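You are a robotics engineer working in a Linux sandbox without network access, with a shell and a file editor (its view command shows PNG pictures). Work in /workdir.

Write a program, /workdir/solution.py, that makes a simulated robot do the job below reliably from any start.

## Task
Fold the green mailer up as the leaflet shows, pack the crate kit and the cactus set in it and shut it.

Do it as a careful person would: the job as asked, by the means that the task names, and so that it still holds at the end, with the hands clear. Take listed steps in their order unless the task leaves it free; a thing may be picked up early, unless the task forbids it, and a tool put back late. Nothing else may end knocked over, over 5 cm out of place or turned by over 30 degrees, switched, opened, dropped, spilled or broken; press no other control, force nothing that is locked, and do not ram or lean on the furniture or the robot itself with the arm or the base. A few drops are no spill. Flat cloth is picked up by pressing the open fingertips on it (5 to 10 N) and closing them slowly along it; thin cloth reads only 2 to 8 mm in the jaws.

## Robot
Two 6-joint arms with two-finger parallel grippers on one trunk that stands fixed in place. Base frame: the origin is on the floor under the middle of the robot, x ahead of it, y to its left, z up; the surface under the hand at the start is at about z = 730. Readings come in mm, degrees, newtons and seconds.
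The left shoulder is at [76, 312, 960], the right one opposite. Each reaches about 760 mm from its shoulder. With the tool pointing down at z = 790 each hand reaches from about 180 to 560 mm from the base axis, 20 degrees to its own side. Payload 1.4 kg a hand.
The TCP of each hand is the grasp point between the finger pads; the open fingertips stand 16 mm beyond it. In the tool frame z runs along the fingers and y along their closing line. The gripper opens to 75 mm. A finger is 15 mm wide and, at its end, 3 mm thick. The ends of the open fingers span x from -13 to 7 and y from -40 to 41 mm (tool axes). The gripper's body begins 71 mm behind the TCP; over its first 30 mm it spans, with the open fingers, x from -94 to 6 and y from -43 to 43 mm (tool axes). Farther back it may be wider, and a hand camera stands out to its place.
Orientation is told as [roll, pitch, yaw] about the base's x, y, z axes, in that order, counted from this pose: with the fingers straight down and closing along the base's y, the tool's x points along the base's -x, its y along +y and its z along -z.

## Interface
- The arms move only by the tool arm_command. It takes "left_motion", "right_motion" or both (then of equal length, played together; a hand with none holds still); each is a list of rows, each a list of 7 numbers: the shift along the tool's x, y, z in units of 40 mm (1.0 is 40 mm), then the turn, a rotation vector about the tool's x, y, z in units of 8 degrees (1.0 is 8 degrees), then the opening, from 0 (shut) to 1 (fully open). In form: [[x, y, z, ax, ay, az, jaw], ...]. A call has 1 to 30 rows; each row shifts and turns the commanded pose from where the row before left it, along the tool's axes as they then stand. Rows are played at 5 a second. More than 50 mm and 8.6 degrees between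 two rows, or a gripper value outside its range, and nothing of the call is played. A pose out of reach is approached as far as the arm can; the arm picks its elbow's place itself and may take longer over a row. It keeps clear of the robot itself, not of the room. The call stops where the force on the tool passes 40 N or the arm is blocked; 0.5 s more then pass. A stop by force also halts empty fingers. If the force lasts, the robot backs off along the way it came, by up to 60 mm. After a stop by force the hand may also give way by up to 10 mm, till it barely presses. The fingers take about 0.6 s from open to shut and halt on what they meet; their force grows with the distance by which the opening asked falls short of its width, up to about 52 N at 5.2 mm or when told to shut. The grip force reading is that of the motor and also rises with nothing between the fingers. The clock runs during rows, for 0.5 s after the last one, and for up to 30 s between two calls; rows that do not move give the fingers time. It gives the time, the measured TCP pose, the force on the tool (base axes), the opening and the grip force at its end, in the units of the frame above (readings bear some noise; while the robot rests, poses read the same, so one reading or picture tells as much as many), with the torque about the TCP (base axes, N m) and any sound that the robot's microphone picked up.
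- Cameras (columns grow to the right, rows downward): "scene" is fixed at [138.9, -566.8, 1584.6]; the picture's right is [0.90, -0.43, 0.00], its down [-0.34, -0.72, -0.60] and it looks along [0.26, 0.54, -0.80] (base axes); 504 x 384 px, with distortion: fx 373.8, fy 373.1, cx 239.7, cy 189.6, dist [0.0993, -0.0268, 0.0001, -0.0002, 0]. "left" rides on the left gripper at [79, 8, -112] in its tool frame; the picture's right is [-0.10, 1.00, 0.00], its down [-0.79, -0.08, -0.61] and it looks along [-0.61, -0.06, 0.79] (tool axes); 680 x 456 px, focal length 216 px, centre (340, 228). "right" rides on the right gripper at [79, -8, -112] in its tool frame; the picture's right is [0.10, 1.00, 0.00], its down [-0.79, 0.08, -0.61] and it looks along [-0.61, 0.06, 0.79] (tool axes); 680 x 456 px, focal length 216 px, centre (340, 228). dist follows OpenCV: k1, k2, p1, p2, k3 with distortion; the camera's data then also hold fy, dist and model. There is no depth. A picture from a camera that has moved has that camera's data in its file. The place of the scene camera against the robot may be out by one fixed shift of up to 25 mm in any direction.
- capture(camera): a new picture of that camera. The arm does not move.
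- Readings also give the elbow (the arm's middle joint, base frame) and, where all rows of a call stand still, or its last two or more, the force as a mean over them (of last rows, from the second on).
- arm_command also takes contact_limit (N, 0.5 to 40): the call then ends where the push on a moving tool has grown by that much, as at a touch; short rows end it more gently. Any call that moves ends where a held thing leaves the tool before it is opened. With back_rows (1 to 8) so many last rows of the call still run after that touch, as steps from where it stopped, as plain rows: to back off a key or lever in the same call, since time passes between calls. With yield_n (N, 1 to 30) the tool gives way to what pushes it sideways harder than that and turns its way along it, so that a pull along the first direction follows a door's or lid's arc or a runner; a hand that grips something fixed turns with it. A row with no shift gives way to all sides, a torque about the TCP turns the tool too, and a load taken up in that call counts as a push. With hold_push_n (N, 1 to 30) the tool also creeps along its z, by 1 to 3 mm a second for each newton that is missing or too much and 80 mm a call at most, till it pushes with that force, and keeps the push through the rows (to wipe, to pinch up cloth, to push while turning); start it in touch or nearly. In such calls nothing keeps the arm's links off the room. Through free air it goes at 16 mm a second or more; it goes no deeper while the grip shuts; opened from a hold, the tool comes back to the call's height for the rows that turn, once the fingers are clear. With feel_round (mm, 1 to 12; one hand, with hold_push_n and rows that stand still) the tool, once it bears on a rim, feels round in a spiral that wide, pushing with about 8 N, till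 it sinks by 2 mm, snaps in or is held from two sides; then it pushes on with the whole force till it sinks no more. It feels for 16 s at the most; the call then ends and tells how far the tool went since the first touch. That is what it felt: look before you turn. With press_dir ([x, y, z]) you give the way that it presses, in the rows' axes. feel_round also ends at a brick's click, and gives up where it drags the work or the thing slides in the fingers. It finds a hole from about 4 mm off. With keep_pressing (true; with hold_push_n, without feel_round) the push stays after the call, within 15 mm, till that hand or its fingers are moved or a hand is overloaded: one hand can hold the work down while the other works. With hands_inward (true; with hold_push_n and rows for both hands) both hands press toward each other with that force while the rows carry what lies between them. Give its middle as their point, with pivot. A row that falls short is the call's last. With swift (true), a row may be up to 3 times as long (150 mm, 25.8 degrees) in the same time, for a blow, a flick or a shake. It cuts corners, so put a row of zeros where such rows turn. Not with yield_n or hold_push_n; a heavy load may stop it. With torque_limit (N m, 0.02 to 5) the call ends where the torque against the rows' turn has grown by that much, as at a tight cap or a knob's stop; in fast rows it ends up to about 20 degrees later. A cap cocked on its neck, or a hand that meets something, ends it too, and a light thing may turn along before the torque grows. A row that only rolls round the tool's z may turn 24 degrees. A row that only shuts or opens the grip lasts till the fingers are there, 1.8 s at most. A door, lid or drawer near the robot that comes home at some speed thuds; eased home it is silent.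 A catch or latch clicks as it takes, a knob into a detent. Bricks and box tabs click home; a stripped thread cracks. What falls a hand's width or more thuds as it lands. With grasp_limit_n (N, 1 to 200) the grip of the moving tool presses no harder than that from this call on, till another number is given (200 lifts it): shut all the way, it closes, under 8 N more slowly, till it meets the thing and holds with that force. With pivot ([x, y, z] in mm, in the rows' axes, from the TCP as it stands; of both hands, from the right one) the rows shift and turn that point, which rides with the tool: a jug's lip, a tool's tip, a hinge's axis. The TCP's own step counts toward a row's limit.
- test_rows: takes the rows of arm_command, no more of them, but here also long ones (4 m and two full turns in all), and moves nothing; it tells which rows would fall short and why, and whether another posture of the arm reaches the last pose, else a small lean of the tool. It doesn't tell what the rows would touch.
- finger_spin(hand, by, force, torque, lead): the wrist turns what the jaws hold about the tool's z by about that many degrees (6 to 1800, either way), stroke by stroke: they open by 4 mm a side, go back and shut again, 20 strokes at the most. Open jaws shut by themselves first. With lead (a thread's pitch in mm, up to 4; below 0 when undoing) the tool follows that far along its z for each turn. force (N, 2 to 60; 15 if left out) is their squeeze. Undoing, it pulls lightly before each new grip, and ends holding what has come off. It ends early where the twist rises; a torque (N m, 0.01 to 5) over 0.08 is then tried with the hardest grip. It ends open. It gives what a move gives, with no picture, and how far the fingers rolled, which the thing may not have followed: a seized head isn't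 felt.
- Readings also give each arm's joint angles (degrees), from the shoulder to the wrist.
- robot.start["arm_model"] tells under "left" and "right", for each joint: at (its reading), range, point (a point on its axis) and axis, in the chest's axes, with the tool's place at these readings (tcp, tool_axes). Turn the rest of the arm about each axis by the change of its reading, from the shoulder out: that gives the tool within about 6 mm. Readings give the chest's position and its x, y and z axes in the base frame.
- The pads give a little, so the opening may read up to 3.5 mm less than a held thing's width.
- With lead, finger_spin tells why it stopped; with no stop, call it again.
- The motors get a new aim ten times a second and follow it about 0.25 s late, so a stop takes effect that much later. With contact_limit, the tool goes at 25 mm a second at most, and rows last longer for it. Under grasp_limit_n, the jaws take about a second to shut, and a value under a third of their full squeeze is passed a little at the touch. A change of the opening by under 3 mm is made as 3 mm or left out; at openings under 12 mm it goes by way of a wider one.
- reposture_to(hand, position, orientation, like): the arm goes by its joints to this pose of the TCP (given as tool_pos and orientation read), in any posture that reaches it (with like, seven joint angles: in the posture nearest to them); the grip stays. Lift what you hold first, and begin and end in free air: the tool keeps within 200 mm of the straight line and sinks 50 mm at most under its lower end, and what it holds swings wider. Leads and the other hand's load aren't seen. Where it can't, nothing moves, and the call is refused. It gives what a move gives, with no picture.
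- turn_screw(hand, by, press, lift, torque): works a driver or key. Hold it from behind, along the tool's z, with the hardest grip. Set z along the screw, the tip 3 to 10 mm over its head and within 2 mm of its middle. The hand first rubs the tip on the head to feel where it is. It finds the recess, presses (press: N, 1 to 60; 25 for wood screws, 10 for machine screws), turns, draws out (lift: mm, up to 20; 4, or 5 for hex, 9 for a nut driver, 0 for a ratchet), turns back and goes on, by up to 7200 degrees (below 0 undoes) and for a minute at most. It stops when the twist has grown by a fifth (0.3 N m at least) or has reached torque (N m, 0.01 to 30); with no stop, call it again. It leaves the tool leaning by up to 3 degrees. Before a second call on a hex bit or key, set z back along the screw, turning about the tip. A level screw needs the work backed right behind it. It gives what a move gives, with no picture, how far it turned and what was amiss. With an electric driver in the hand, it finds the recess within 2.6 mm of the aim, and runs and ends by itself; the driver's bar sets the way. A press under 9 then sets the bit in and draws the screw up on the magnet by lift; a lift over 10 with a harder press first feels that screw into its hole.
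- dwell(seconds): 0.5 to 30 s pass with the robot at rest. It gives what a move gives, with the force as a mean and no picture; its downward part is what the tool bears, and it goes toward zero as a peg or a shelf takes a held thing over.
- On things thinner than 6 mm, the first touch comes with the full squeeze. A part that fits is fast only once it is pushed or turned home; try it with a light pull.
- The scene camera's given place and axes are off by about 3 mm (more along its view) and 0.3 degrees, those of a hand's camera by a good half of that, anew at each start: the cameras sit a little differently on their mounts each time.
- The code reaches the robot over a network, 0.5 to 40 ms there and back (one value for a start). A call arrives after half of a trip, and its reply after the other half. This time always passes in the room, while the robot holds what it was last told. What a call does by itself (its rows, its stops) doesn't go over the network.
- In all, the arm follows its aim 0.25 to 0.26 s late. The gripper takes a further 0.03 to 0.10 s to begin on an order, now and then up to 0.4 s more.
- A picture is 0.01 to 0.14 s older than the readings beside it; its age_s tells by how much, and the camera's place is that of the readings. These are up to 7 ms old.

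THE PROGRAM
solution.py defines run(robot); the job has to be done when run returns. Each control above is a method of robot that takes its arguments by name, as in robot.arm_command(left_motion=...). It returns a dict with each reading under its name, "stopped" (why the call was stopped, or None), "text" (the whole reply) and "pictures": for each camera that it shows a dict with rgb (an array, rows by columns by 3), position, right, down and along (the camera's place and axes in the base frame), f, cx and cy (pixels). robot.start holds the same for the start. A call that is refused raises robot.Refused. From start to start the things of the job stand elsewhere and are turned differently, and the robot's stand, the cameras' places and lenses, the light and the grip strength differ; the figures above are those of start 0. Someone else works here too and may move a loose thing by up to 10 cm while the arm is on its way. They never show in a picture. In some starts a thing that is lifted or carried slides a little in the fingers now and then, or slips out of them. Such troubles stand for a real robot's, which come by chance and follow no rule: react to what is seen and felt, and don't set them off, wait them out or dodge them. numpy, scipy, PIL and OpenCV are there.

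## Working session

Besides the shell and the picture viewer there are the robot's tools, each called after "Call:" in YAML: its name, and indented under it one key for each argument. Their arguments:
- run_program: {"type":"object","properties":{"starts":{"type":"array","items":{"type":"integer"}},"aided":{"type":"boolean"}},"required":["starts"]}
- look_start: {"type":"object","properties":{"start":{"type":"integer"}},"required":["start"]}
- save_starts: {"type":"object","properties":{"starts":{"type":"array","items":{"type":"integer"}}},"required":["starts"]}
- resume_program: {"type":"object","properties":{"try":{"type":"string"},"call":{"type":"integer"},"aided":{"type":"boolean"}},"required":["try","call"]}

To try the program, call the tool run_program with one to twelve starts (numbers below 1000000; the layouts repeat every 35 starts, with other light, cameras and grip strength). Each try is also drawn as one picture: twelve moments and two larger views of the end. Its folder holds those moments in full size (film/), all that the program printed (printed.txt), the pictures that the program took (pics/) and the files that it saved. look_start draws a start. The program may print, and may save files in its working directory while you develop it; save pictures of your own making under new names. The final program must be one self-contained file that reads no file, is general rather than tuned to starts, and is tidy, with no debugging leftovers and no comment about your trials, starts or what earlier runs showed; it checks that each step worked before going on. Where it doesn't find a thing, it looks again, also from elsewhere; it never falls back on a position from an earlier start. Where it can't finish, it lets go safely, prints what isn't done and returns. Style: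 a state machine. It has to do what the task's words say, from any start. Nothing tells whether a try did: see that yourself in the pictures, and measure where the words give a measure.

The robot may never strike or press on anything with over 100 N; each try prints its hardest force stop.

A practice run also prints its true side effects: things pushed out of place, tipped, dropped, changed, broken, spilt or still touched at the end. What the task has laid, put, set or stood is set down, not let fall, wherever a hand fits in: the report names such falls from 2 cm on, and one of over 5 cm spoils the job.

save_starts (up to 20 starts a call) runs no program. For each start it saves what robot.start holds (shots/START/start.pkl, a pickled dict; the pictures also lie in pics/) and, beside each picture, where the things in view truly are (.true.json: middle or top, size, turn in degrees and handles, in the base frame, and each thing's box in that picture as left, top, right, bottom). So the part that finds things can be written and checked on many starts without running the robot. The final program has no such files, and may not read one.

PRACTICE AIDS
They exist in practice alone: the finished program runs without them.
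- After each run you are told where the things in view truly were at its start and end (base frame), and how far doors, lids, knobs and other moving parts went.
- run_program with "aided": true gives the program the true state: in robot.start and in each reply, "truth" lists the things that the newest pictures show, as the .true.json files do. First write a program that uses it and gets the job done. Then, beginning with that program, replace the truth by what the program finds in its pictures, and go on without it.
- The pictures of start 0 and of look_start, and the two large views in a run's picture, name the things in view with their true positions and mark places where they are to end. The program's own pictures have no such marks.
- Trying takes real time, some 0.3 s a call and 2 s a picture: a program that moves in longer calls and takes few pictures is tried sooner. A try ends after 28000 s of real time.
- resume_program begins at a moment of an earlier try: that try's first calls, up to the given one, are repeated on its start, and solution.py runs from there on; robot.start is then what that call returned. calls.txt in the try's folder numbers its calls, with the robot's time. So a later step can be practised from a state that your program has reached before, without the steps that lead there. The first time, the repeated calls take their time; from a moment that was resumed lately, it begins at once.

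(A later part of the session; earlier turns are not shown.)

Call:
run_program:
  starts: [280,281,282,288,290,292,293,295,296,297,298,300]

```text
start 280: the program ran to its end; ended at 1314 s after 644 calls; force stops 0; side effects: none; picture: runs/103_start280/film.png
truly, at the start (base frame, mm): green mailer middle [398.0, 28.0, 731.0], turned -102.0 degrees; crate kit middle [585.0, 206.0, 738.0], turned -118.0 degrees; green mailer inside top [402.0, 27.0, 733.0], turned -102.0 degrees; cactus set middle [526.0, -179.0, 738.0], turned -158.0 degrees; stair tread middle [368.0, -570.0, 772.0], turned -180.0 degrees; stair tread middle [271.0, -570.0, 772.0], turned -180.0 degrees; newel post middle [470.0, -542.0, 769.0], turned 180.0 degrees; stair tread middle [368.0, -662.0, 772.0], turned -180.0 degrees; stair tread middle [271.0, -662.0, 772.0], turned -180.0 degrees; pole sleeve middle [520.0, -542.0, 763.0], turned 180.0 degrees; tiled stair base middle [520.0, -675.0, 839.0], turned 180.0 degrees; stair tread middle [668.0, -564.0, 772.0], turned 0.0 degrees; green mailer left inner wall middle [434.0, 200.0, 731.0], turned to -0.0 degrees (shut 90.0, open 0.0); stair landing middle [668.0, -669.0, 772.0], turned 0.0 degrees; green mailer right inner wall middle [363.0, -145.0, 731.0], turned to -0.0 degrees (shut 90.0, open 0.0); green mailer left wall top middle [428.0, 169.0, 731.0], turned to -0.0 degrees (shut 90.0, open 0.0)
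truly, at the end (base frame, mm): stair tread middle [271.0, -570.0, 772.0], turned -180.0 degrees; stair tread middle [368.0, -570.0, 772.0], turned -180.0 degrees; glazed roof panel middle [118.0, -560.0, 738.0], turned 180.0 degrees; newel post middle [470.0, -542.0, 769.0], turned 180.0 degrees; stair tread middle [271.0, -662.0, 772.0], turned -180.0 degrees; stair tread middle [368.0, -662.0, 772.0], turned -180.0 degrees; pole sleeve middle [520.0, -542.0, 763.0], turned 180.0 degrees; green mailer right wall top middle [419.0, -92.0, 790.0], turned to 77.3 degrees (shut 90.0, open 0.0); green mailer left wall top middle [418.0, 68.0, 790.0], turned to 79.7 degrees (shut 90.0, open 0.0); green mailer right outer wall middle [419.0, -95.0, 761.0], turned to 89.7 degrees (shut 90.0, open 0.0); green mailer left outer wall middle [418.0, 72.0, 761.0], turned to 89.6 degrees (shut 90.0, open 0.0); green mailer right inner wall middle [419.0, -88.0, 763.0], turned to 101.8 degrees (shut 90.0, open 0.0); green mailer left inner wall middle [418.0, 65.0, 763.0], turned to 99.5 degrees (shut 90.0, open 0.0); green mailer front wall middle [369.0, -12.0, 760.0], turned to 89.1 degrees (shut 90.0, open 0.0); green mailer lid middle [418.0, -12.0, 787.0], turned to 91.4 degrees (shut 90.0, open 0.0); tiled stair base middle [520.0, -675.0, 839.0], turned 180.0 degrees
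truly, parts that move: green mailer left inner wall turns from 90 (shut) to 0 (open) degrees: -0 at the start, -0 to 116.1 on the way, 99.5 at the end; green mailer right inner wall turns from 90 (shut) to 0 (open) degrees: -0 at the start, -0.1 to 117.5 on the way, 101.8 at the end; green mailer left wall top turns from 90 (shut) to 0 (open) degrees: -0 at the start, -0 to 98.2 on the way, 79.7 at the end; green mailer left front ear turns from 90 (shut) to 0 (open) degrees: -0 at the start, -11 to 151.9 on the way, 89.4 at the end; green mailer left outer wall turns from 90 (shut) to 0 (open) degrees: -0 at the start, -0.2 to 90.4 on the way, 89.6 at the end; green mailer right wall top turns from 90 (shut) to 0 (open) degrees: -0 at the start, -0.3 to 87.7 on the way, 77.3 at the end; green mailer left back ear turns from 90 (shut) to 0 (open) degrees: 0 at the start, -14.8 to 163.2 on the way, 89.4 at the end; green mailer front wall turns from 90 (shut) to 0 (open) degrees: 0 at the start, 0 to 140.1 on the way, 89.1 at the end
At 629 s, trying to raise the right side: the card does not stay folded.
The mailer is packed and shut.

start 281: the program ran to its end; ended at 1294 s after 634 calls; force stops 0; side effects: none; picture: runs/103_start281/film.png
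truly, at the start (base frame, mm): green mailer middle [361.0, -5.0, 731.0], turned -125.0 degrees; crate kit middle [568.0, 200.0, 738.0], turned -90.0 degrees; green mailer inside top [364.0, -8.0, 733.0], turned -125.0 degrees; cactus set middle [481.0, -277.0, 738.0], turned 135.0 degrees; stair tread middle [271.0, -670.0, 772.0], turned -180.0 degrees; stair tread middle [368.0, -670.0, 772.0], turned -180.0 degrees; glazed roof panel middle [118.0, -660.0, 738.0], turned 180.0 degrees; newel post middle [470.0, -642.0, 769.0], turned 180.0 degrees; stair tread middle [271.0, -762.0, 772.0], turned -180.0 degrees; pole sleeve middle [520.0, -642.0, 763.0], turned 180.0 degrees; stair tread middle [368.0, -762.0, 772.0], turned -180.0 degrees; green mailer right inner wall middle [259.0, -149.0, 731.0], turned to -0.0 degrees (shut 90.0, open 0.0); green mailer right wall top middle [277.0, -123.0, 731.0], turned to -0.0 degrees (shut 90.0, open 0.0); green mailer right lid wing middle [432.0, -170.0, 731.0], turned to 0.0 degrees (shut 90.0, open 0.0); green mailer left front ear middle [357.0, 121.0, 731.0], turned to -0.0 degrees (shut 90.0, open 0.0); green mailer right back ear middle [364.0, -132.0, 731.0], turned to 0.0 degrees (shut 90.0, open 0.0)
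truly, at the end (base frame, mm): stair tread middle [271.0, -670.0, 772.0], turned -180.0 degrees; green mailer left wall top middle [395.0, 78.0, 790.0], turned to 86.0 degrees (shut 90.0, open 0.0); stair tread middle [368.0, -670.0, 772.0], turned -180.0 degrees; green mailer left outer wall middle [395.0, 82.0, 761.0], turned to 89.5 degrees (shut 90.0, open 0.0); green mailer right wall top middle [400.0, -82.0, 790.0], turned to 82.0 degrees (shut 90.0, open 0.0); green mailer left inner wall middle [395.0, 74.0, 762.0], turned to 93.3 degrees (shut 90.0, open 0.0); newel post middle [470.0, -642.0, 769.0], turned 180.0 degrees; glazed roof panel middle [118.0, -660.0, 738.0], turned 180.0 degrees; green mailer right outer wall middle [400.0, -85.0, 761.0], turned to 89.6 degrees (shut 90.0, open 0.0); green mailer right inner wall middle [400.0, -78.0, 762.0], turned to 97.2 degrees (shut 90.0, open 0.0); pole sleeve middle [520.0, -642.0, 763.0], turned 180.0 degrees; green mailer front wall middle [348.0, -3.0, 760.0], turned to 89.1 degrees (shut 90.0, open 0.0); green mailer lid middle [397.0, -2.0, 787.0], turned to 91.5 degrees (shut 90.0, open 0.0); stair tread middle [271.0, -762.0, 772.0], turned -180.0 degrees; stair tread middle [368.0, -762.0, 772.0], turned -180.0 degrees; green mailer back wall middle [445.0, 0.0, 761.0], turned to 91.3 degrees (shut 90.0, open 0.0)
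truly, parts that move: green mailer right inner wall turns from 90 (shut) to 0 (open) degrees: -0 at the start, -0.1 to 117.1 on the way, 97.2 at the end; green mailer right wall top turns from 90 (shut) to 0 (open) degrees: -0 at the start, -0 to 95.8 on the way, 82 at the end; green mailer right lid wing turns from 90 (shut) to 0 (open) degrees: 0 at the start, 0 to 157.6 on the way, 89 at the end; green mailer left front ear turns from 90 (shut) to 0 (open) degrees: -0 at the start, -8.2 to 153.1 on the way, 89.4 at the end; green mailer right back ear turns from 90 (shut) to 0 (open) degrees: 0 at the start, -16.4 to 161 on the way, 89.4 at the end; green mailer right outer wall turns from 90 (shut) to 0 (open) degrees: -0 at the start, -0.3 to 90.4 on the way, 89.6 at the end; green mailer left inner wall turns from 90 (shut) to 0 (open) degrees: -0 at the start, -0 to 111.9 on the way, 93.3 at the end; green mailer left wall top turns from 90 (shut) to 0 (open) degrees: -0 at the start, -0.1 to 98.3 on the way, 86 at the end
The mailer is packed and shut.

start 282: the program ran to its end; ended at 1343 s after 671 calls; force stops 0; side effects: none; picture: runs/103_start282/film.png
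truly, at the start (base frame, mm): green mailer middle [443.0, 26.0, 731.0], turned -115.0 degrees; crate kit middle [622.0, 243.0, 738.0], turned 77.0 degrees; green mailer inside top [446.0, 24.0, 733.0], turned -115.0 degrees; cactus set middle [684.0, -174.0, 738.0], turned -35.0 degrees; stair tread middle [371.0, -570.0, 772.0], turned -180.0 degrees; stair tread middle [468.0, -570.0, 772.0], turned -180.0 degrees; glazed roof panel middle [218.0, -560.0, 738.0], turned 180.0 degrees; stair tread middle [371.0, -662.0, 772.0], turned -180.0 degrees; stair tread middle [468.0, -662.0, 772.0], turned -180.0 degrees; newel post middle [570.0, -542.0, 769.0], turned 180.0 degrees; pole sleeve middle [620.0, -542.0, 763.0], turned 180.0 degrees; tiled stair base middle [620.0, -675.0, 839.0], turned 180.0 degrees; green mailer right inner wall middle [367.0, -133.0, 731.0], turned to -0.0 degrees (shut 90.0, open 0.0)
truly, at the end (base frame, mm): glazed roof panel middle [218.0, -560.0, 738.0], turned 180.0 degrees; stair tread middle [371.0, -570.0, 772.0], turned -180.0 degrees; stair tread middle [468.0, -570.0, 772.0], turned -180.0 degrees; green mailer right wall top middle [405.0, -85.0, 790.0], turned to 80.5 degrees (shut 90.0, open 0.0); stair tread middle [371.0, -662.0, 772.0], turned -180.0 degrees; green mailer right outer wall middle [405.0, -88.0, 761.0], turned to 89.6 degrees (shut 90.0, open 0.0); green mailer left wall top middle [398.0, 75.0, 790.0], turned to 84.6 degrees (shut 90.0, open 0.0); green mailer right inner wall middle [405.0, -81.0, 762.0], turned to 98.6 degrees (shut 90.0, open 0.0); green mailer left outer wall middle [397.0, 79.0, 761.0], turned to 89.5 degrees (shut 90.0, open 0.0); newel post middle [570.0, -542.0, 769.0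], turned 180.0 degrees; green mailer left inner wall middle [398.0, 71.0, 762.0], turned to 94.7 degrees (shut 90.0, open 0.0); stair tread middle [468.0, -662.0, 772.0], turned -180.0 degrees; green mailer front wall middle [352.0, -7.0, 760.0], turned to 89.1 degrees (shut 90.0, open 0.0); pole sleeve middle [620.0, -542.0, 763.0], turned 180.0 degrees; green mailer lid middle [402.0, -5.0, 787.0], turned to 91.2 degrees (shut 90.0, open 0.0)
truly, parts that move: green mailer right inner wall turns from 90 (shut) to 0 (open) degrees: -0 at the start, -0.1 to 118.9 on the way, 98.6 at the end; green mailer left front ear turns from 90 (shut) to 0 (open) degrees: -0 at the start, -11.6 to 148.6 on the way, 89.4 at the end; green mailer right wall top turns from 90 (shut) to 0 (open) degrees: -0 at the start, -0.3 to 94.1 on the way, 80.5 at the end; green mailer left inner wall turns from 90 (shut) to 0 (open) degrees: -0 at the start, -0 to 115.1 on the way, 94.7 at the end; green mailer left wall top turns from 90 (shut) to 0 (open) degrees: -0 at the start, -0 to 98.3 on the way, 84.6 at the end; green mailer right outer wall turns from 90 (shut) to 0 (open) degrees: -0 at the start, -1.7 to 90.4 on the way, 89.6 at the end; green mailer left outer wall turns from 90 (shut) to 0 (open) degrees: -0 at the start, -0 to 90.4 on the way, 89.5 at the end; green mailer front wall turns from 90 (shut) to 0 (open) degrees: 0 at the start, 0 to 140.4 on the way, 89.1 at the end
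The mailer is packed and shut.

start 288: the program ran to its end; ended at 1423 s after 709 calls; force stops 0; side effects: none; picture: runs/103_start288/film.png
truly, at the start (base frame, mm): green mailer middle [391.0, -53.0, 731.0], turned -84.0 degrees; crate kit middle [632.0, 112.0, 738.0], turned -25.0 degrees; green mailer inside top [395.0, -53.0, 733.0], turned -84.0 degrees; cactus set middle [614.0, -187.0, 738.0], turned -83.0 degrees; green mailer right front ear middle [327.0, -162.0, 731.0], turned to -0.0 degrees (shut 90.0, open 0.0); green mailer right wall top middle [408.0, -197.0, 731.0], turned to -0.0 degrees (shut 90.0, open 0.0); green mailer right outer wall middle [404.0, -165.0, 731.0], turned to -0.0 degrees (shut 90.0, open 0.0); green mailer right inner wall middle [411.0, -229.0, 731.0], turned to -0.0 degrees (shut 90.0, open 0.0); green mailer front wall middle [315.0, -62.0, 731.0], turned to 0.0 degrees (shut 90.0, open 0.0); green mailer right back ear middle [478.0, -145.0, 731.0], turned to 0.0 degrees (shut 90.0, open 0.0); green mailer back wall middle [469.0, -45.0, 731.0], turned to -0.0 degrees (shut 90.0, open 0.0); green mailer right lid wing middle [554.0, -128.0, 731.0], turned to 0.0 degrees (shut 90.0, open 0.0); green mailer left front ear middle [305.0, 38.0, 731.0], turned to -0.0 degrees (shut 90.0, open 0.0); green mailer left outer wall middle [379.0, 58.0, 731.0], turned to -0.0 degrees (shut 90.0, open 0.0); green mailer lid middle [544.0, -36.0, 731.0], turned to -0.0 degrees (shut 90.0, open 0.0); green mailer left back ear middle [456.0, 56.0, 731.0], turned to 0.0 degrees (shut 90.0, open 0.0)
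truly, at the end (base frame, mm): green mailer left wall top middle [403.0, 81.0, 790.0], turned to 82.0 degrees (shut 90.0, open 0.0); green mailer right wall top middle [411.0, -80.0, 790.0], turned to 79.9 degrees (shut 90.0, open 0.0); green mailer left outer wall middle [402.0, 84.0, 761.0], turned to 89.6 degrees (shut 90.0, open 0.0); green mailer left inner wall middle [403.0, 77.0, 762.0], turned to 97.2 degrees (shut 90.0, open 0.0); green mailer right outer wall middle [412.0, -83.0, 761.0], turned to 89.6 degrees (shut 90.0, open 0.0); green mailer right inner wall middle [411.0, -76.0, 763.0], turned to 99.3 degrees (shut 90.0, open 0.0); green mailer right lid wing middle [412.0, -69.0, 767.0], turned to 95.5 degrees (shut 90.0, open 0.0); stair tread middle [321.0, -720.0, 772.0], turned -180.0 degrees; glazed roof panel middle [168.0, -710.0, 738.0], turned 180.0 degrees; stair tread middle [418.0, -720.0, 772.0], turned -180.0 degrees; green mailer front wall middle [358.0, -2.0, 760.0], turned to 89.1 degrees (shut 90.0, open 0.0); green mailer lid middle [407.0, 1.0, 787.0], turned to 91.2 degrees (shut 90.0, open 0.0); newel post middle [520.0, -692.0, 769.0], turned 180.0 degrees; green mailer back wall middle [455.0, 3.0, 761.0], turned to 91.3 degrees (shut 90.0, open 0.0)
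truly, parts that move: green mailer right front ear turns from 90 (shut) to 0 (open) degrees: -0 at the start, -10.4 to 152.9 on the way, 89.4 at the end; green mailer right wall top turns from 90 (shut) to 0 (open) degrees: -0 at the start, -0.3 to 95.6 on the way, 79.9 at the end; green mailer right outer wall turns from 90 (shut) to 0 (open) degrees: -0 at the start, -3.6 to 90.4 on the way, 89.6 at the end; green mailer right inner wall turns from 90 (shut) to 0 (open) degrees: -0 at the start, -0.2 to 114.2 on the way, 99.3 at the end; green mailer front wall turns from 90 (shut) to 0 (open) degrees: 0 at the start, 0 to 139.7 on the way, 89.1 at the end; green mailer right back ear turns from 90 (shut) to 0 (open) degrees: 0 at the start, -17.7 to 147.6 on the way, 89.4 at the end; green mailer back wall turns from 90 (shut) to 0 (open) degrees: -0 at the start, -0.3 to 144.1 on the way, 91.3 at the end; green mailer right lid wing turns from 90 (shut) to 0 (open) degrees: 0 at the start, 0 to 159.9 on the way, 95.5 at the end
At 1351 s, trying to shut the lid: the lid does not come down.
The mailer is packed and shut.

start 290: the program ran to its end; ended at 1197 s after 601 calls; force stops 0; side effects: none; picture: runs/103_start290/film.png
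truly, at the start (base frame, mm): green mailer middle [444.0, -80.0, 731.0], turned -71.0 degrees; crate kit middle [647.0, 142.0, 738.0], turned -100.0 degrees; green mailer inside top [447.0, -79.0, 733.0], turned -71.0 degrees; cactus set middle [683.0, -336.0, 738.0], turned -42.0 degrees; stair tread middle [371.0, -720.0, 772.0], turned -180.0 degrees; glazed roof panel middle [218.0, -710.0, 738.0], turned 180.0 degrees; stair tread middle [468.0, -720.0, 772.0], turned -180.0 degrees; stair tread middle [371.0, -812.0, 772.0], turned -180.0 degrees; stair tread middle [468.0, -812.0, 772.0], turned -180.0 degrees; green mailer left inner wall middle [386.0, 86.0, 731.0], turned to -0.0 degrees (shut 90.0, open 0.0); green mailer right inner wall middle [501.0, -247.0, 731.0], turned to -0.0 degrees (shut 90.0, open 0.0); green mailer right front ear middle [405.0, -201.0, 731.0], turned to -0.0 degrees (shut 90.0, open 0.0)
truly, at the end (base frame, mm): green mailer middle [358.0, -157.0, 731.0], turned -137.0 degrees; crate kit middle [595.0, 150.0, 756.0], turned -99.0 degrees; green mailer inside top [361.0, -160.0, 733.0], turned -137.0 degrees; cactus set middle [683.0, -336.0, 738.0], turned -42.0 degrees; green mailer right lid wing middle [322.0, -254.0, 836.0], turned to 2.0 degrees (shut 90.0, open 0.0); green mailer right wall top middle [299.0, -211.0, 790.0], turned to 83.2 degrees (shut 90.0, open 0.0); green mailer tuck flap middle [390.0, -191.0, 909.0], turned to 0.3 degrees (shut 90.0, open 0.0); green mailer right outer wall middle [297.0, -214.0, 761.0], turned to 89.5 degrees (shut 90.0, open 0.0); green mailer right inner wall middle [302.0, -209.0, 762.0], turned to 96.1 degrees (shut 90.0, open 0.0); green mailer lid middle [390.0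, -191.0, 836.0], turned to 0.4 degrees (shut 90.0, open 0.0); green mailer back wall middle [391.0, -192.0, 761.0], turned to 90.4 degrees (shut 90.0, open 0.0); green mailer front wall middle [325.0, -121.0, 760.0], turned to 89.4 degrees (shut 90.0, open 0.0); green mailer left lid wing middle [459.0, -128.0, 836.0], turned to -0.5 degrees (shut 90.0, open 0.0); green mailer left wall top middle [417.0, -102.0, 790.0], turned to 83.0 degrees (shut 90.0, open 0.0); green mailer left inner wall middle [414.0, -105.0, 762.0], turned to 96.2 degrees (shut 90.0, open 0.0); green mailer left outer wall middle [419.0, -100.0, 761.0], turned to 89.5 degrees (shut 90.0, open 0.0)
truly, parts that move: green mailer left inner wall turns from 90 (shut) to 0 (open) degrees: -0 at the start, -0 to 117.9 on the way, 96.2 at the end; green mailer right inner wall turns from 90 (shut) to 0 (open) degrees: -0 at the start, -0 to 116.4 on the way, 96.1 at the end; green mailer right front ear turns from 90 (shut) to 0 (open) degrees: -0 at the start, -12 to 154.4 on the way, 89.4 at the end; green mailer right wall top turns from 90 (shut) to 0 (open) degrees: -0 at the start, -0.1 to 89.3 on the way, 83.2 at the end; green mailer right outer wall turns from 90 (shut) to 0 (open) degrees: -0 at the start, -1 to 90.3 on the way, 89.5 at the end; green mailer front wall turns from 90 (shut) to 0 (open) degrees: 0 at the start, 0 to 140.5 on the way, 89.4 at the end; green mailer left wall top turns from 90 (shut) to 0 (open) degrees: -0 at the start, -0 to 98.1 on the way, 83 at the end; green mailer right back ear turns from 90 (shut) to 0 (open) degrees: 0 at the start, -16.2 to 152.6 on the way, 89.4 at the end
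At 939 s, trying to pack the crate kit: the crate kit is not in sight.
At 1002 s, trying to pack the crate kit: the crate kit is not in the mailer.
At 1067 s, trying to pack the crate kit: the crate kit is not in the mailer.
At 1132 s, trying to pack the crate kit: the crate kit is not in the mailer.
At 1197 s, trying to pack the crate kit: the crate kit is not in the mailer.
Not done: pack the crate kit; pack the cactus set; fold the tuck; fold the right wing; fold the left wing; tip the lid; shut the lid (the crate kit is not in the mailer).

start 292: the program ran to its end; ended at 1309 s after 644 calls; force stops 0; side effects: none; picture: runs/103_start292/film.png
truly, at the start (base frame, mm): green mailer middle [406.0, 101.0, 731.0], turned -117.0 degrees; crate kit middle [637.0, 270.0, 738.0], turned -64.0 degrees; green mailer inside top [409.0, 99.0, 733.0], turned -117.0 degrees; cactus set middle [568.0, -182.0, 738.0], turned 94.0 degrees; stair tread middle [321.0, -570.0, 772.0], turned -180.0 degrees; stair tread middle [418.0, -570.0, 772.0], turned -180.0 degrees; newel post middle [520.0, -542.0, 769.0], turned 180.0 degrees; stair tread middle [321.0, -662.0, 772.0], turned -180.0 degrees; stair tread middle [418.0, -662.0, 772.0], turned -180.0 degrees; pole sleeve middle [570.0, -542.0, 763.0], turned 180.0 degrees; glazed roof panel middle [168.0, -560.0, 738.0], turned 180.0 degrees; tiled stair base middle [570.0, -675.0, 839.0], turned 180.0 degrees; stair tread middle [718.0, -564.0, 772.0], turned 0.0 degrees; green mailer left front ear middle [383.0, 225.0, 731.0], turned to -0.0 degrees (shut 90.0, open 0.0); stair landing middle [718.0, -669.0, 772.0], turned 0.0 degrees; green mailer left inner wall middle [485.0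, 259.0, 731.0], turned to -0.0 degrees (shut 90.0, open 0.0)
truly, at the end (base frame, mm): stair tread middle [321.0, -570.0, 772.0], turned -180.0 degrees; glazed roof panel middle [168.0, -560.0, 738.0], turned 180.0 degrees; stair tread middle [418.0, -570.0, 772.0], turned -180.0 degrees; newel post middle [520.0, -542.0, 769.0], turned 180.0 degrees; stair tread middle [321.0, -662.0, 772.0], turned -180.0 degrees; green mailer right wall top middle [418.0, -82.0, 790.0], turned to 82.4 degrees (shut 90.0, open 0.0); green mailer left wall top middle [414.0, 78.0, 790.0], turned to 87.0 degrees (shut 90.0, open 0.0); stair tread middle [418.0, -662.0, 772.0], turned -180.0 degrees; green mailer right outer wall middle [418.0, -85.0, 761.0], turned to 89.6 degrees (shut 90.0, open 0.0); green mailer left outer wall middle [413.0, 82.0, 761.0], turned to 89.5 degrees (shut 90.0, open 0.0); green mailer right inner wall middle [418.0, -78.0, 762.0], turned to 96.8 degrees (shut 90.0, open 0.0); pole sleeve middle [570.0, -542.0, 763.0], turned 180.0 degrees; green mailer left inner wall middle [414.0, 75.0, 762.0], turned to 92.3 degrees (shut 90.0, open 0.0); green mailer front wall middle [367.0, -3.0, 760.0], turned to 89.1 degrees (shut 90.0, open 0.0); green mailer lid middle [416.0, -2.0, 787.0], turned to 91.5 degrees (shut 90.0, open 0.0)
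truly, parts that move: green mailer left front ear turns from 90 (shut) to 0 (open) degrees: -0 at the start, -9.8 to 151.9 on the way, 89.4 at the end; green mailer left inner wall turns from 90 (shut) to 0 (open) degrees: -0 at the start, -0 to 111.7 on the way, 92.3 at the end; green mailer left wall top turns from 90 (shut) to 0 (open) degrees: -0 at the start, -0 to 98.5 on the way, 87 at the end; green mailer front wall turns from 90 (shut) to 0 (open) degrees: 0 at the start, 0 to 139.5 on the way, 89.1 at the end; green mailer left outer wall turns from 90 (shut) to 0 (open) degrees: -0 at the start, -0.1 to 90.4 on the way, 89.5 at the end; green mailer left back ear turns from 90 (shut) to 0 (open) degrees: 0 at the start, -16.6 to 165 on the way, 89.4 at the end; green mailer back wall turns from 90 (shut) to 0 (open) degrees: -0 at the start, -0.4 to 143.9 on the way, 91.3 at the end; green mailer right front ear turns from 90 (shut) to 0 (open) degrees: -0 at the start, -9.8 to 156.3 on the way, 89.4 at the end
The mailer is packed and shut.

start 293: the program ran to its end; ended at 1432 s after 682 calls; force stops 0; side effects: none; picture: runs/103_start293/film.png
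truly, at the start (base frame, mm): green mailer middle [400.0, -78.0, 731.0], turned 134.0 degrees; crate kit middle [519.0, 83.0, 738.0], turned -59.0 degrees; green mailer inside top [397.0, -81.0, 733.0], turned 134.0 degrees; cactus set middle [518.0, -307.0, 738.0], turned 137.0 degrees; stair tread middle [318.0, -670.0, 772.0], turned -180.0 degrees; stair tread middle [221.0, -670.0, 772.0], turned -180.0 degrees; newel post middle [420.0, -642.0, 769.0], turned 180.0 degrees; pole sleeve middle [470.0, -642.0, 763.0], turned 180.0 degrees; stair tread middle [318.0, -762.0, 772.0], turned -180.0 degrees; stair tread middle [221.0, -762.0, 772.0], turned -180.0 degrees; glazed roof panel middle [68.0, -660.0, 738.0], turned 180.0 degrees; tiled stair base middle [470.0, -775.0, 839.0], turned 180.0 degrees; green mailer left lid wing middle [354.0, -252.0, 731.0], turned to 0.0 degrees (shut 90.0, open 0.0); green mailer tuck flap middle [237.0, -235.0, 731.0], turned to -0.0 degrees (shut 90.0, open 0.0); stair tread middle [618.0, -664.0, 772.0], turned 0.0 degrees; green mailer lid middle [289.0, -185.0, 731.0], turned to -0.0 degrees (shut 90.0, open 0.0)
truly, at the end (base frame, mm): newel post middle [420.0, -642.0, 769.0], turned 180.0 degrees; stair tread middle [318.0, -670.0, 772.0], turned -180.0 degrees; green mailer left wall top middle [401.0, 96.0, 790.0], turned to 82.8 degrees (shut 90.0, open 0.0); stair tread middle [221.0, -670.0, 772.0], turned -180.0 degrees; green mailer left outer wall middle [401.0, 99.0, 761.0], turned to 89.6 degrees (shut 90.0, open 0.0); green mailer left inner wall middle [402.0, 92.0, 762.0], turned to 96.5 degrees (shut 90.0, open 0.0); green mailer right wall top middle [418.0, -63.0, 790.0], turned to 79.7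 degrees (shut 90.0, open 0.0); pole sleeve middle [470.0, -642.0, 763.0], turned 180.0 degrees; green mailer right outer wall middle [418.0, -67.0, 761.0], turned to 89.6 degrees (shut 90.0, open 0.0); green mailer right inner wall middle [418.0, -60.0, 763.0], turned to 99.5 degrees (shut 90.0, open 0.0); green mailer lid middle [410.0, 16.0, 787.0], turned to 91.2 degrees (shut 90.0, open 0.0); green mailer front wall middle [361.0, 11.0, 760.0], turned to 89.1 degrees (shut 90.0, open 0.0); green mailer tuck flap middle [364.0, 11.0, 760.0], turned to 88.4 degrees (shut 90.0, open 0.0); stair tread middle [318.0, -762.0, 772.0], turned -180.0 degrees
truly, parts that move: green mailer left lid wing turns from 90 (shut) to 0 (open) degrees: 0 at the start, -1.6 to 157.4 on the way, 94 at the end; green mailer tuck flap turns from 90 (shut) to 0 (open) degrees: -0 at the start, -0.6 to 134.8 on the way, 88.4 at the end; green mailer lid turns from 90 (shut) to 0 (open) degrees: -0 at the start, -2.2 to 91.5 on the way, 91.2 at the end; green mailer left back ear turns from 90 (shut) to 0 (open) degrees: 0 at the start, -16.7 to 155.2 on the way, 89.4 at the end; green mailer back wall turns from 90 (shut) to 0 (open) degrees: -0 at the start, -0.3 to 144.4 on the way, 91.3 at the end; green mailer right lid wing turns from 90 (shut) to 0 (open) degrees: 0 at the start, 0 to 161.6 on the way, 96.5 at the end; green mailer left outer wall turns from 90 (shut) to 0 (open) degrees: -0 at the start, -0 to 90.4 on the way, 89.6 at the end; green mailer left wall top turns from 90 (shut) to 0 (open) degrees: -0 at the start, -0.1 to 98.9 on the way, 82.8 at the end
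The mailer is packed and shut.

start 295: the program ran to its end; ended at 1285 s after 631 calls; force stops 0; side effects: none; picture: runs/103_start295/film.png
truly, at the start (base frame, mm): green mailer middle [427.0, 21.0, 731.0], turned -83.0 degrees; crate kit middle [537.0, 230.0, 738.0], turned -137.0 degrees; green mailer inside top [431.0, 22.0, 733.0], turned -83.0 degrees; cactus set middle [555.0, -182.0, 738.0], turned -70.0 degrees; stair tread middle [321.0, -570.0, 772.0], turned -180.0 degrees; glazed roof panel middle [168.0, -560.0, 738.0], turned 180.0 degrees; stair tread middle [418.0, -570.0, 772.0], turned -180.0 degrees; stair tread middle [321.0, -662.0, 772.0], turned -180.0 degrees; newel post middle [520.0, -542.0, 769.0], turned 180.0 degrees; stair tread middle [418.0, -662.0, 772.0], turned -180.0 degrees; pole sleeve middle [570.0, -542.0, 763.0], turned 180.0 degrees; green mailer left inner wall middle [406.0, 197.0, 731.0], turned to -0.0 degrees (shut 90.0, open 0.0); green mailer right inner wall middle [449.0, -154.0, 731.0], turned to -0.0 degrees (shut 90.0, open 0.0); tiled stair base middle [570.0, -675.0, 839.0], turned 180.0 degrees; green mailer left wall top middle [410.0, 165.0, 731.0], turned to -0.0 degrees (shut 90.0, open 0.0); green mailer right wall top middle [445.0, -122.0, 731.0], turned to -0.0 degrees (shut 90.0, open 0.0)
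truly, at the end (base frame, mm): stair tread middle [321.0, -570.0, 772.0], turned -180.0 degrees; glazed roof panel middle [168.0, -560.0, 738.0], turned 180.0 degrees; stair tread middle [418.0, -570.0, 772.0], turned -180.0 degrees; stair tread middle [321.0, -662.0, 772.0], turned -180.0 degrees; newel post middle [520.0, -542.0, 769.0], turned 180.0 degrees; green mailer left wall top middle [394.0, 74.0, 790.0], turned to 86.0 degrees (shut 90.0, open 0.0); green mailer right wall top middle [393.0, -86.0, 790.0], turned to 84.1 degrees (shut 90.0, open 0.0); green mailer left outer wall middle [394.0, 78.0, 761.0], turned to 89.5 degrees (shut 90.0, open 0.0); stair tread middle [418.0, -662.0, 772.0], turned -180.0 degrees; green mailer right outer wall middle [393.0, -89.0, 761.0], turned to 89.5 degrees (shut 90.0, open 0.0); green mailer left inner wall middle [394.0, 71.0, 762.0], turned to 93.3 degrees (shut 90.0, open 0.0); green mailer right inner wall middle [393.0, -82.0, 762.0], turned to 95.2 degrees (shut 90.0, open 0.0); green mailer left lid wing middle [396.0, 65.0, 766.0], turned to 92.7 degrees (shut 90.0, open 0.0); pole sleeve middle [570.0, -542.0, 763.0], turned 180.0 degrees; green mailer front wall middle [345.0, -6.0, 760.0], turned to 89.1 degrees (shut 90.0, open 0.0); green mailer lid middle [394.0, -6.0, 787.0], turned to 91.5 degrees (shut 90.0, open 0.0)
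truly, parts that move: green mailer left inner wall turns from 90 (shut) to 0 (open) degrees: -0 at the start, -0 to 109.6 on the way, 93.3 at the end; green mailer right inner wall turns from 90 (shut) to 0 (open) degrees: -0 at the start, -0 to 115.6 on the way, 95.2 at the end; green mailer left wall top turns from 90 (shut) to 0 (open) degrees: -0 at the start, -0 to 98.8 on the way, 86 at the end; green mailer right wall top turns from 90 (shut) to 0 (open) degrees: -0 at the start, -0 to 96.1 on the way, 84.1 at the end; green mailer left front ear turns from 90 (shut) to 0 (open) degrees: -0 at the start, -11.2 to 155.4 on the way, 89.4 at the end; green mailer left outer wall turns from 90 (shut) to 0 (open) degrees: -0 at the start, -0 to 90.5 on the way, 89.5 at the end; green mailer right front ear turns from 90 (shut) to 0 (open) degrees: -0 at the start, -11.2 to 153.2 on the way, 89.4 at the end; green mailer left back ear turns from 90 (shut) to 0 (open) degrees: 0 at the start, -18.4 to 167.6 on the way, 89.5 at the end
The mailer is packed and shut.

start 296: the program ran to its end; ended at 1327 s after 644 calls; force stops 0; side effects: none; picture: runs/103_start296/film.png
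truly, at the start (base frame, mm): green mailer middle [411.0, 11.0, 731.0], turned -76.0 degrees; crate kit middle [570.0, 222.0, 738.0], turned -178.0 degrees; green mailer inside top [415.0, 12.0, 733.0], turned -76.0 degrees; cactus set middle [568.0, -193.0, 738.0], turned -172.0 degrees; stair tread middle [271.0, -570.0, 772.0], turned -180.0 degrees; stair tread middle [368.0, -570.0, 772.0], turned -180.0 degrees; glazed roof panel middle [118.0, -560.0, 738.0], turned 180.0 degrees; newel post middle [470.0, -542.0, 769.0], turned 180.0 degrees; stair tread middle [271.0, -662.0, 772.0], turned -180.0 degrees; stair tread middle [368.0, -662.0, 772.0], turned -180.0 degrees; pole sleeve middle [520.0, -542.0, 763.0], turned 180.0 degrees; tiled stair base middle [520.0, -675.0, 839.0], turned 180.0 degrees; green mailer left inner wall middle [368.0, 182.0, 731.0], turned to -0.0 degrees (shut 90.0, open 0.0); green mailer right inner wall middle [454.0, -160.0, 731.0], turned to -0.0 degrees (shut 90.0, open 0.0); green mailer right front ear middle [362.0, -105.0, 731.0], turned to -0.0 degrees (shut 90.0, open 0.0); green mailer right wall top middle [446.0, -129.0, 731.0], turned to -0.0 degrees (shut 90.0, open 0.0)
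truly, at the end (base frame, mm): stair tread middle [271.0, -570.0, 772.0], turned -180.0 degrees; stair tread middle [368.0, -570.0, 772.0], turned -180.0 degrees; newel post middle [470.0, -542.0, 769.0], turned 180.0 degrees; glazed roof panel middle [118.0, -560.0, 738.0], turned 180.0 degrees; pole sleeve middle [520.0, -542.0, 763.0], turned 180.0 degrees; stair tread middle [271.0, -662.0, 772.0], turned -180.0 degrees; stair tread middle [368.0, -662.0, 772.0], turned -180.0 degrees; green mailer left wall top middle [400.0, 105.0, 790.0], turned to 86.2 degrees (shut 90.0, open 0.0); green mailer right wall top middle [405.0, -55.0, 790.0], turned to 87.9 degrees (shut 90.0, open 0.0); green mailer left outer wall middle [399.0, 108.0, 761.0], turned to 89.5 degrees (shut 90.0, open 0.0); green mailer left inner wall middle [400.0, 101.0, 762.0], turned to 93.1 degrees (shut 90.0, open 0.0); green mailer right outer wall middle [405.0, -59.0, 761.0], turned to 89.5 degrees (shut 90.0, open 0.0); green mailer right inner wall middle [405.0, -52.0, 762.0], turned to 91.3 degrees (shut 90.0, open 0.0); green mailer front wall middle [353.0, 23.0, 760.0], turned to 89.1 degrees (shut 90.0, open 0.0); green mailer lid middle [403.0, 25.0, 787.0], turned to 91.5 degrees (shut 90.0, open 0.0); tiled stair base middle [520.0, -675.0, 839.0], turned 180.0 degrees
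truly, parts that move: green mailer left inner wall turns from 90 (shut) to 0 (open) degrees: -0 at the start, -0 to 112.4 on the way, 93.1 at the end; green mailer right inner wall turns from 90 (shut) to 0 (open) degrees: -0 at the start, -0 to 110.4 on the way, 91.3 at the end; green mailer right front ear turns from 90 (shut) to 0 (open) degrees: -0 at the start, -10.7 to 152.8 on the way, 89.4 at the end; green mailer right wall top turns from 90 (shut) to 0 (open) degrees: -0 at the start, -0 to 97.3 on the way, 87.9 at the end; green mailer left wall top turns from 90 (shut) to 0 (open) degrees: -0 at the start, -0 to 98.9 on the way, 86.2 at the end; green mailer left outer wall turns from 90 (shut) to 0 (open) degrees: -0 at the start, -0 to 90.4 on the way, 89.5 at the end; green mailer left back ear turns from 90 (shut) to 0 (open) degrees: 0 at the start, -16.7 to 165.4 on the way, 89.4 at the end; green mailer left front ear turns from 90 (shut) to 0 (open) degrees: -0 at the start, -10.7 to 149.1 on the way, 89.4 at the end
The mailer is packed and shut.

start 297: the program ran to its end; ended at 1437 s after 727 calls; force stops 1, the hardest at 40 N; side effects: none; picture: runs/103_start297/film.png
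truly, at the start (base frame, mm): green mailer middle [341.0, -25.0, 731.0], turned -77.0 degrees; crate kit middle [565.0, 171.0, 738.0], turned 52.0 degrees; green mailer inside top [345.0, -24.0, 733.0], turned -77.0 degrees; cactus set middle [531.0, -179.0, 738.0], turned -28.0 degrees; stair tread middle [271.0, -670.0, 772.0], turned -180.0 degrees; stair tread middle [368.0, -670.0, 772.0], turned -180.0 degrees; glazed roof panel middle [118.0, -660.0, 738.0], turned 180.0 degrees; newel post middle [470.0, -642.0, 769.0], turned 180.0 degrees; stair tread middle [271.0, -762.0, 772.0], turned -180.0 degrees; green mailer left inner wall middle [302.0, 147.0, 731.0], turned to -0.0 degrees (shut 90.0, open 0.0); stair tread middle [368.0, -762.0, 772.0], turned -180.0 degrees; green mailer right inner wall middle [381.0, -197.0, 731.0], turned to -0.0 degrees (shut 90.0, open 0.0); green mailer left wall top middle [309.0, 116.0, 731.0], turned to -0.0 degrees (shut 90.0, open 0.0); green mailer right wall top middle [374.0, -167.0, 731.0], turned to -0.0 degrees (shut 90.0, open 0.0); green mailer right front ear middle [290.0, -141.0, 731.0], turned to -0.0 degrees (shut 90.0, open 0.0); green mailer left outer wall middle [316.0, 84.0, 731.0], turned to -0.0 degrees (shut 90.0, open 0.0)
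truly, at the end (base frame, mm): stair tread middle [271.0, -670.0, 772.0], turned -180.0 degrees; stair tread middle [368.0, -670.0, 772.0], turned -180.0 degrees; green mailer left wall top middle [404.0, 78.0, 790.0], turned to 87.5 degrees (shut 90.0, open 0.0); green mailer left outer wall middle [404.0, 81.0, 761.0], turned to 89.5 degrees (shut 90.0, open 0.0); green mailer right wall top middle [417.0, -82.0, 790.0], turned to 79.6 degrees (shut 90.0, open 0.0); newel post middle [470.0, -642.0, 769.0], turned 180.0 degrees; green mailer left inner wall middle [404.0, 74.0, 762.0], turned to 91.8 degrees (shut 90.0, open 0.0); glazed roof panel middle [118.0, -660.0, 738.0], turned 180.0 degrees; green mailer right outer wall middle [417.0, -85.0, 761.0], turned to 89.6 degrees (shut 90.0, open 0.0); green mailer right inner wall middle [416.0, -78.0, 763.0], turned to 99.6 degrees (shut 90.0, open 0.0); green mailer right lid wing middle [417.0, -73.0, 766.0], turned to 93.5 degrees (shut 90.0, open 0.0); pole sleeve middle [520.0, -642.0, 763.0], turned 180.0 degrees; stair tread middle [271.0, -762.0, 772.0], turned -180.0 degrees; green mailer front wall middle [362.0, -6.0, 760.0], turned to 89.1 degrees (shut 90.0, open 0.0); green mailer lid middle [411.0, -2.0, 787.0], turned to 91.5 degrees (shut 90.0, open 0.0); stair tread middle [368.0, -762.0, 772.0], turned -180.0 degrees
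truly, parts that move: green mailer left inner wall turns from 90 (shut) to 0 (open) degrees: -0 at the start, -0 to 111.4 on the way, 91.8 at the end; green mailer right inner wall turns from 90 (shut) to 0 (open) degrees: -0 at the start, -0.2 to 118.9 on the way, 99.6 at the end; green mailer left wall top turns from 90 (shut) to 0 (open) degrees: -0 at the start, -0 to 98.2 on the way, 87.5 at the end; green mailer right wall top turns from 90 (shut) to 0 (open) degrees: -0 at the start, -0.3 to 90 on the way, 79.6 at the end; green mailer right front ear turns from 90 (shut) to 0 (open) degrees: -0 at the start, -11.8 to 154.5 on the way, 89.4 at the end; green mailer left outer wall turns from 90 (shut) to 0 (open) degrees: -0 at the start, -0.1 to 90.4 on the way, 89.5 at the end; green mailer right outer wall turns from 90 (shut) to 0 (open) degrees: -0 at the start, -3.8 to 90.4 on the way, 89.6 at the end; green mailer left back ear turns from 90 (shut) to 0 (open) degrees: 0 at the start, -14.9 to 154.5 on the way, 89.4 at the end
At 160 s, trying to fold the front wall: a move was cut short: stopped in row 4 (right hand): the force on the tool passed its limit at 40 N (the readings are from after the stop); the commanded pose is now the measured one.
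At 781 s, trying to raise the left side: the mailer slid in the fingers.
The mailer is packed and shut.

start 298: the program ran to its end; ended at 1280 s after 624 calls; force stops 0; side effects: none; picture: runs/103_start298/film.png
truly, at the start (base frame, mm): green mailer middle [440.0, 29.0, 731.0], turned -99.0 degrees; crate kit middle [577.0, 248.0, 738.0], turned 100.0 degrees; green mailer inside top [444.0, 29.0, 733.0], turned -99.0 degrees; cactus set middle [637.0, -172.0, 738.0], turned 64.0 degrees; green mailer right front ear middle [349.0, -59.0, 731.0], turned to -0.0 degrees (shut 90.0, open 0.0); green mailer right inner wall middle [413.0, -145.0, 731.0], turned to -0.0 degrees (shut 90.0, open 0.0); green mailer right wall top middle [418.0, -114.0, 731.0], turned to -0.0 degrees (shut 90.0, open 0.0); green mailer right outer wall middle [423.0, -82.0, 731.0], turned to -0.0 degrees (shut 90.0, open 0.0); green mailer front wall middle [363.0, 41.0, 731.0], turned to 0.0 degrees (shut 90.0, open 0.0); green mailer right back ear middle [500.0, -82.0, 731.0], turned to 0.0 degrees (shut 90.0, open 0.0); green mailer back wall middle [516.0, 17.0, 731.0], turned to -0.0 degrees (shut 90.0, open 0.0); green mailer left front ear middle [380.0, 140.0, 731.0], turned to -0.0 degrees (shut 90.0, open 0.0); green mailer right lid wing middle [577.0, -86.0, 731.0], turned to 0.0 degrees (shut 90.0, open 0.0); green mailer left outer wall middle [456.0, 140.0, 731.0], turned to -0.0 degrees (shut 90.0, open 0.0); green mailer lid middle [591.0, 6.0, 731.0], turned to -0.0 degrees (shut 90.0, open 0.0); green mailer left back ear middle [530.0, 118.0, 731.0], turned to 0.0 degrees (shut 90.0, open 0.0)
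truly, at the end (base frame, mm): glazed roof panel middle [218.0, -560.0, 738.0], turned 180.0 degrees; stair tread middle [371.0, -570.0, 772.0], turned -180.0 degrees; stair tread middle [468.0, -570.0, 772.0], turned -180.0 degrees; stair tread middle [371.0, -662.0, 772.0], turned -180.0 degrees; green mailer left wall top middle [404.0, 80.0, 789.0], turned to 91.9 degrees (shut 90.0, open 0.0); green mailer right wall top middle [406.0, -80.0, 790.0], turned to 81.2 degrees (shut 90.0, open 0.0); green mailer left outer wall middle [404.0, 84.0, 761.0], turned to 89.5 degrees (shut 90.0, open 0.0); green mailer right outer wall middle [406.0, -83.0, 761.0], turned to 89.6 degrees (shut 90.0, open 0.0); green mailer left inner wall middle [404.0, 77.0, 761.0], turned to 87.4 degrees (shut 90.0, open 0.0); green mailer right inner wall middle [406.0, -76.0, 762.0], turned to 98.1 degrees (shut 90.0, open 0.0); green mailer right lid wing middle [407.0, -70.0, 767.0], turned to 94.2 degrees (shut 90.0, open 0.0); stair tread middle [468.0, -662.0, 772.0], turned -180.0 degrees; green mailer front wall middle [356.0, -1.0, 760.0], turned to 89.1 degrees (shut 90.0, open 0.0); green mailer tuck flap middle [359.0, -1.0, 760.0], turned to 88.3 degrees (shut 90.0, open 0.0); green mailer lid middle [405.0, 0.0, 787.0], turned to 91.2 degrees (shut 90.0, open 0.0); green mailer back wall middle [453.0, 1.0, 761.0], turned to 91.3 degrees (shut 90.0, open 0.0)
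truly, parts that move: green mailer right front ear turns from 90 (shut) to 0 (open) degrees: -0 at the start, -8.1 to 152.1 on the way, 89.4 at the end; green mailer right inner wall turns from 90 (shut) to 0 (open) degrees: -0 at the start, -0.1 to 117.8 on the way, 98.1 at the end; green mailer right wall top turns from 90 (shut) to 0 (open) degrees: -0 at the start, -0.2 to 94.8 on the way, 81.2 at the end; green mailer right outer wall turns from 90 (shut) to 0 (open) degrees: -0 at the start, -3.5 to 90.4 on the way, 89.6 at the end; green mailer front wall turns from 90 (shut) to 0 (open) degrees: 0 at the start, 0 to 138.6 on the way, 89.1 at the end; green mailer right back ear turns from 90 (shut) to 0 (open) degrees: 0 at the start, -16.4 to 152.1 on the way, 89.4 at the end; green mailer back wall turns from 90 (shut) to 0 (open) degrees: -0 at the start, -0.5 to 143.7 on the way, 91.3 at the end; green mailer left front ear turns from 90 (shut) to 0 (open) degrees: -0 at the start, -8.1 to 148.5 on the way, 89.4 at the end
The mailer is packed and shut.

start 300: the program ran to its end; ended at 1307 s after 640 calls; force stops 0; side effects: none; picture: runs/103_start300/film.png
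truly, at the start (base frame, mm): green mailer middle [442.0, 99.0, 731.0], turned -106.0 degrees; crate kit middle [644.0, 243.0, 738.0], turned 33.0 degrees; green mailer inside top [446.0, 97.0, 733.0], turned -106.0 degrees; cactus set middle [553.0, -125.0, 738.0], turned -32.0 degrees; stair tread middle [371.0, -570.0, 772.0], turned -180.0 degrees; stair tread middle [468.0, -570.0, 772.0], turned -180.0 degrees; glazed roof panel middle [218.0, -560.0, 738.0], turned 180.0 degrees; stair tread middle [371.0, -662.0, 772.0], turned -180.0 degrees; newel post middle [570.0, -542.0, 769.0], turned 180.0 degrees; stair tread middle [468.0, -662.0, 772.0], turned -180.0 degrees; pole sleeve middle [620.0, -542.0, 763.0], turned 180.0 degrees; tiled stair base middle [620.0, -675.0, 839.0], turned 180.0 degrees; green mailer left front ear middle [398.0, 217.0, 731.0], turned to -0.0 degrees (shut 90.0, open 0.0); green mailer left inner wall middle [492.0, 268.0, 731.0], turned to -0.0 degrees (shut 90.0, open 0.0); green mailer right inner wall middle [392.0, -71.0, 731.0], turned to -0.0 degrees (shut 90.0, open 0.0)
truly, at the end (base frame, mm): stair tread middle [371.0, -570.0, 772.0], turned -180.0 degrees; glazed roof panel middle [218.0, -560.0, 738.0], turned 180.0 degrees; stair tread middle [468.0, -570.0, 772.0], turned -180.0 degrees; green mailer right wall top middle [394.0, -60.0, 790.0], turned to 82.2 degrees (shut 90.0, open 0.0); stair tread middle [371.0, -662.0, 772.0], turned -180.0 degrees; green mailer left wall top middle [376.0, 99.0, 790.0], turned to 81.1 degrees (shut 90.0, open 0.0); green mailer right outer wall middle [395.0, -63.0, 761.0], turned to 89.6 degrees (shut 90.0, open 0.0); newel post middle [570.0, -542.0, 769.0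], turned 180.0 degrees; green mailer left outer wall middle [376.0, 103.0, 761.0], turned to 89.6 degrees (shut 90.0, open 0.0); green mailer right inner wall middle [394.0, -56.0, 762.0], turned to 97.0 degrees (shut 90.0, open 0.0); green mailer left inner wall middle [377.0, 96.0, 762.0], turned to 98.1 degrees (shut 90.0, open 0.0); stair tread middle [468.0, -662.0, 772.0], turned -180.0 degrees; pole sleeve middle [620.0, -542.0, 763.0], turned 180.0 degrees; green mailer front wall middle [337.0, 14.0, 760.0], turned to 89.2 degrees (shut 90.0, open 0.0); green mailer lid middle [386.0, 20.0, 787.0], turned to 91.4 degrees (shut 90.0, open 0.0); green mailer back wall middle [433.0, 25.0, 761.0], turned to 91.3 degrees (shut 90.0, open 0.0)
truly, parts that move: green mailer left front ear turns from 90 (shut) to 0 (open) degrees: -0 at the start, -10.6 to 151.5 on the way, 89.4 at the end; green mailer left inner wall turns from 90 (shut) to 0 (open) degrees: -0 at the start, -0 to 114.8 on the way, 98.1 at the end; green mailer right inner wall turns from 90 (shut) to 0 (open) degrees: -0 at the start, -0.1 to 113.2 on the way, 97 at the end; green mailer left wall top turns from 90 (shut) to 0 (open) degrees: -0 at the start, -0.1 to 98.2 on the way, 81.1 at the end; green mailer left outer wall turns from 90 (shut) to 0 (open) degrees: -0 at the start, -0 to 90.4 on the way, 89.6 at the end; green mailer front wall turns from 90 (shut) to 0 (open) degrees: 0 at the start, 0 to 139.8 on the way, 89.2 at the end; green mailer left back ear turns from 90 (shut) to 0 (open) degrees: 0 at the start, -15 to 154 on the way, 89.4 at the end; green mailer back wall turns from 90 (shut) to 0 (open) degrees: -0 at the start, -0.8 to 143.6 on the way, 91.3 at the end
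The mailer is packed and shut.
```

```bash
cd /workdir
ls runs/103_start290 runs/103_start290/film; awk '$2>740 && $2<945' runs/103_start290/calls.txt | awk '{printf "%s:%s:%s ",$1,$2,substr($4,1,4)}'; ls runs/103_start290/pics | grep png | tail -70 | tr '\n' ' '
```

```text
runs/103_start290:
calls.txt
film
film.png
pics
printed.txt
solution.py

runs/103_start290/film:
00_0s.png
01_43s.png
02_101s.png
03_168s.png
04_261s.png
05_410s.png
06_588s.png
07_672s.png
08_780s.png
09_914s.png
10_1069s.png
11_1197s.png
335:740.9:dwel 336:740.9:capt 337:742.7:arm_ 338:744.7:arm_ 339:745.4:arm_ 340:748.1:arm_ 341:749.9:dwel 342:749.9:capt 343:753.1:arm_ 344:753.8:arm_ 345:754.5:arm_ 346:755.3:arm_ 347:756.8:arm_ 348:761.1:arm_ 349:763.9:arm_ 350:767.4:arm_ 351:768.2:repo 352:770.5:arm_ 353:773.9:arm_ 354:777.8:arm_ 355:778.5:repo 356:780.2:dwel 357:780.3:capt 358:780.3:capt 359:780.4:capt 360:789.5:arm_ 361:790.3:arm_ 362:791.6:arm_ 363:792.7:arm_ 364:799.3:arm_ 365:800.8:arm_ 366:802.5:dwel 367:802.6:capt 368:806.8:arm_ 369:808.9:arm_ 370:811.9:arm_ 371:815.8:arm_ 372:819.1:arm_ 373:823.2:arm_ 374:824.0:repo 375:826.3:arm_ 376:830.6:arm_ 377:831.4:repo 378:833.1:dwel 379:833.1:capt 380:833.2:capt 381:833.2:capt 382:837.1:arm_ 383:838.8:dwel 384:838.8:capt 385:842.3:arm_ 386:843.0:repo 387:848.2:arm_ 388:848.9:arm_ 389:849.6:arm_ 390:850.4:arm_ 391:852.3:arm_ 392:854.5:arm_ 393:855.2:arm_ 394:855.9:arm_ 395:856.6:arm_ 396:859.2:arm_ 397:863.1:arm_ 398:863.9:repo 399:865.6:dwel 400:865.6:capt 401:865.7:capt 402:865.7:capt 403:869.9:arm_ 404:871.6:dwel 405:871.6:capt 406:874.1:arm_ 407:874.8:arm_ 408:875.5:arm_ 409:876.3:arm_ 410:878.2:arm_ 411:881.1:arm_ 412:883.3:arm_ 413:887.6:arm_ 414:889.4:dwel 415:889.4:capt 416:894.6:arm_ 417:896.4:dwel 418:896.4:capt 419:898.9:arm_ 420:900.6:dwel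 421:900.7:capt 422:903.9:arm_ 423:905.7:dwel 424:905.7:capt 425:908.8:arm_ 426:910.5:dwel 427:910.5:capt 428:914.1:arm_ 429:914.8:repo 430:917.6:arm_ 431:919.3:dwel 432:919.3:capt 433:921.8:arm_ 434:923.5:dwel 435:923.6:capt 436:926.9:arm_ 437:928.6:dwel 438:928.6:capt 439:931.6:arm_ 440:933.3:dwel 441:933.3:capt 442:936.8:arm_ 443:937.6:repo 444:938.3:repo 445:939.0:repo 446:940.8:dwel 447:940.8:capt 448:940.8:capt 449:940.9:capt 450:944.1:arm_ 386_left.png 402_left.png 403_right.png 404_scene.png 412_left.png 425_left.png 426_right.png 427_scene.png 430_left.png 446_left.png 447_right.png 448_scene.png 451_left.png 461_left.png 464_left.png 467_left.png 470_left.png 473_left.png 479_right.png 482_right.png 485_right.png 488_right.png 494_left.png 495_right.png 496_scene.png 499_left.png 502_left.png 505_left.png 508_left.png 513_right.png 516_right.png 519_right.png 522_right.png 528_left.png 534_left.png 535_right.png 536_scene.png 539_left.png 542_left.png 545_left.png 548_left.png 553_right.png 556_right.png 559_right.png 562_right.png 568_left.png 574_left.png 575_right.png 576_scene.png 579_left.png 582_left.png 585_left.png 588_left.png 593_right.png 596_right.png 599_right.png 602_right.png 607_left.png 614_left.png 615_right.png 616_scene.png 619_left.png 622_left.png 625_left.png 628_left.png 633_right.png 636_right.png 639_right.png 642_right.png 647_left.png 
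```

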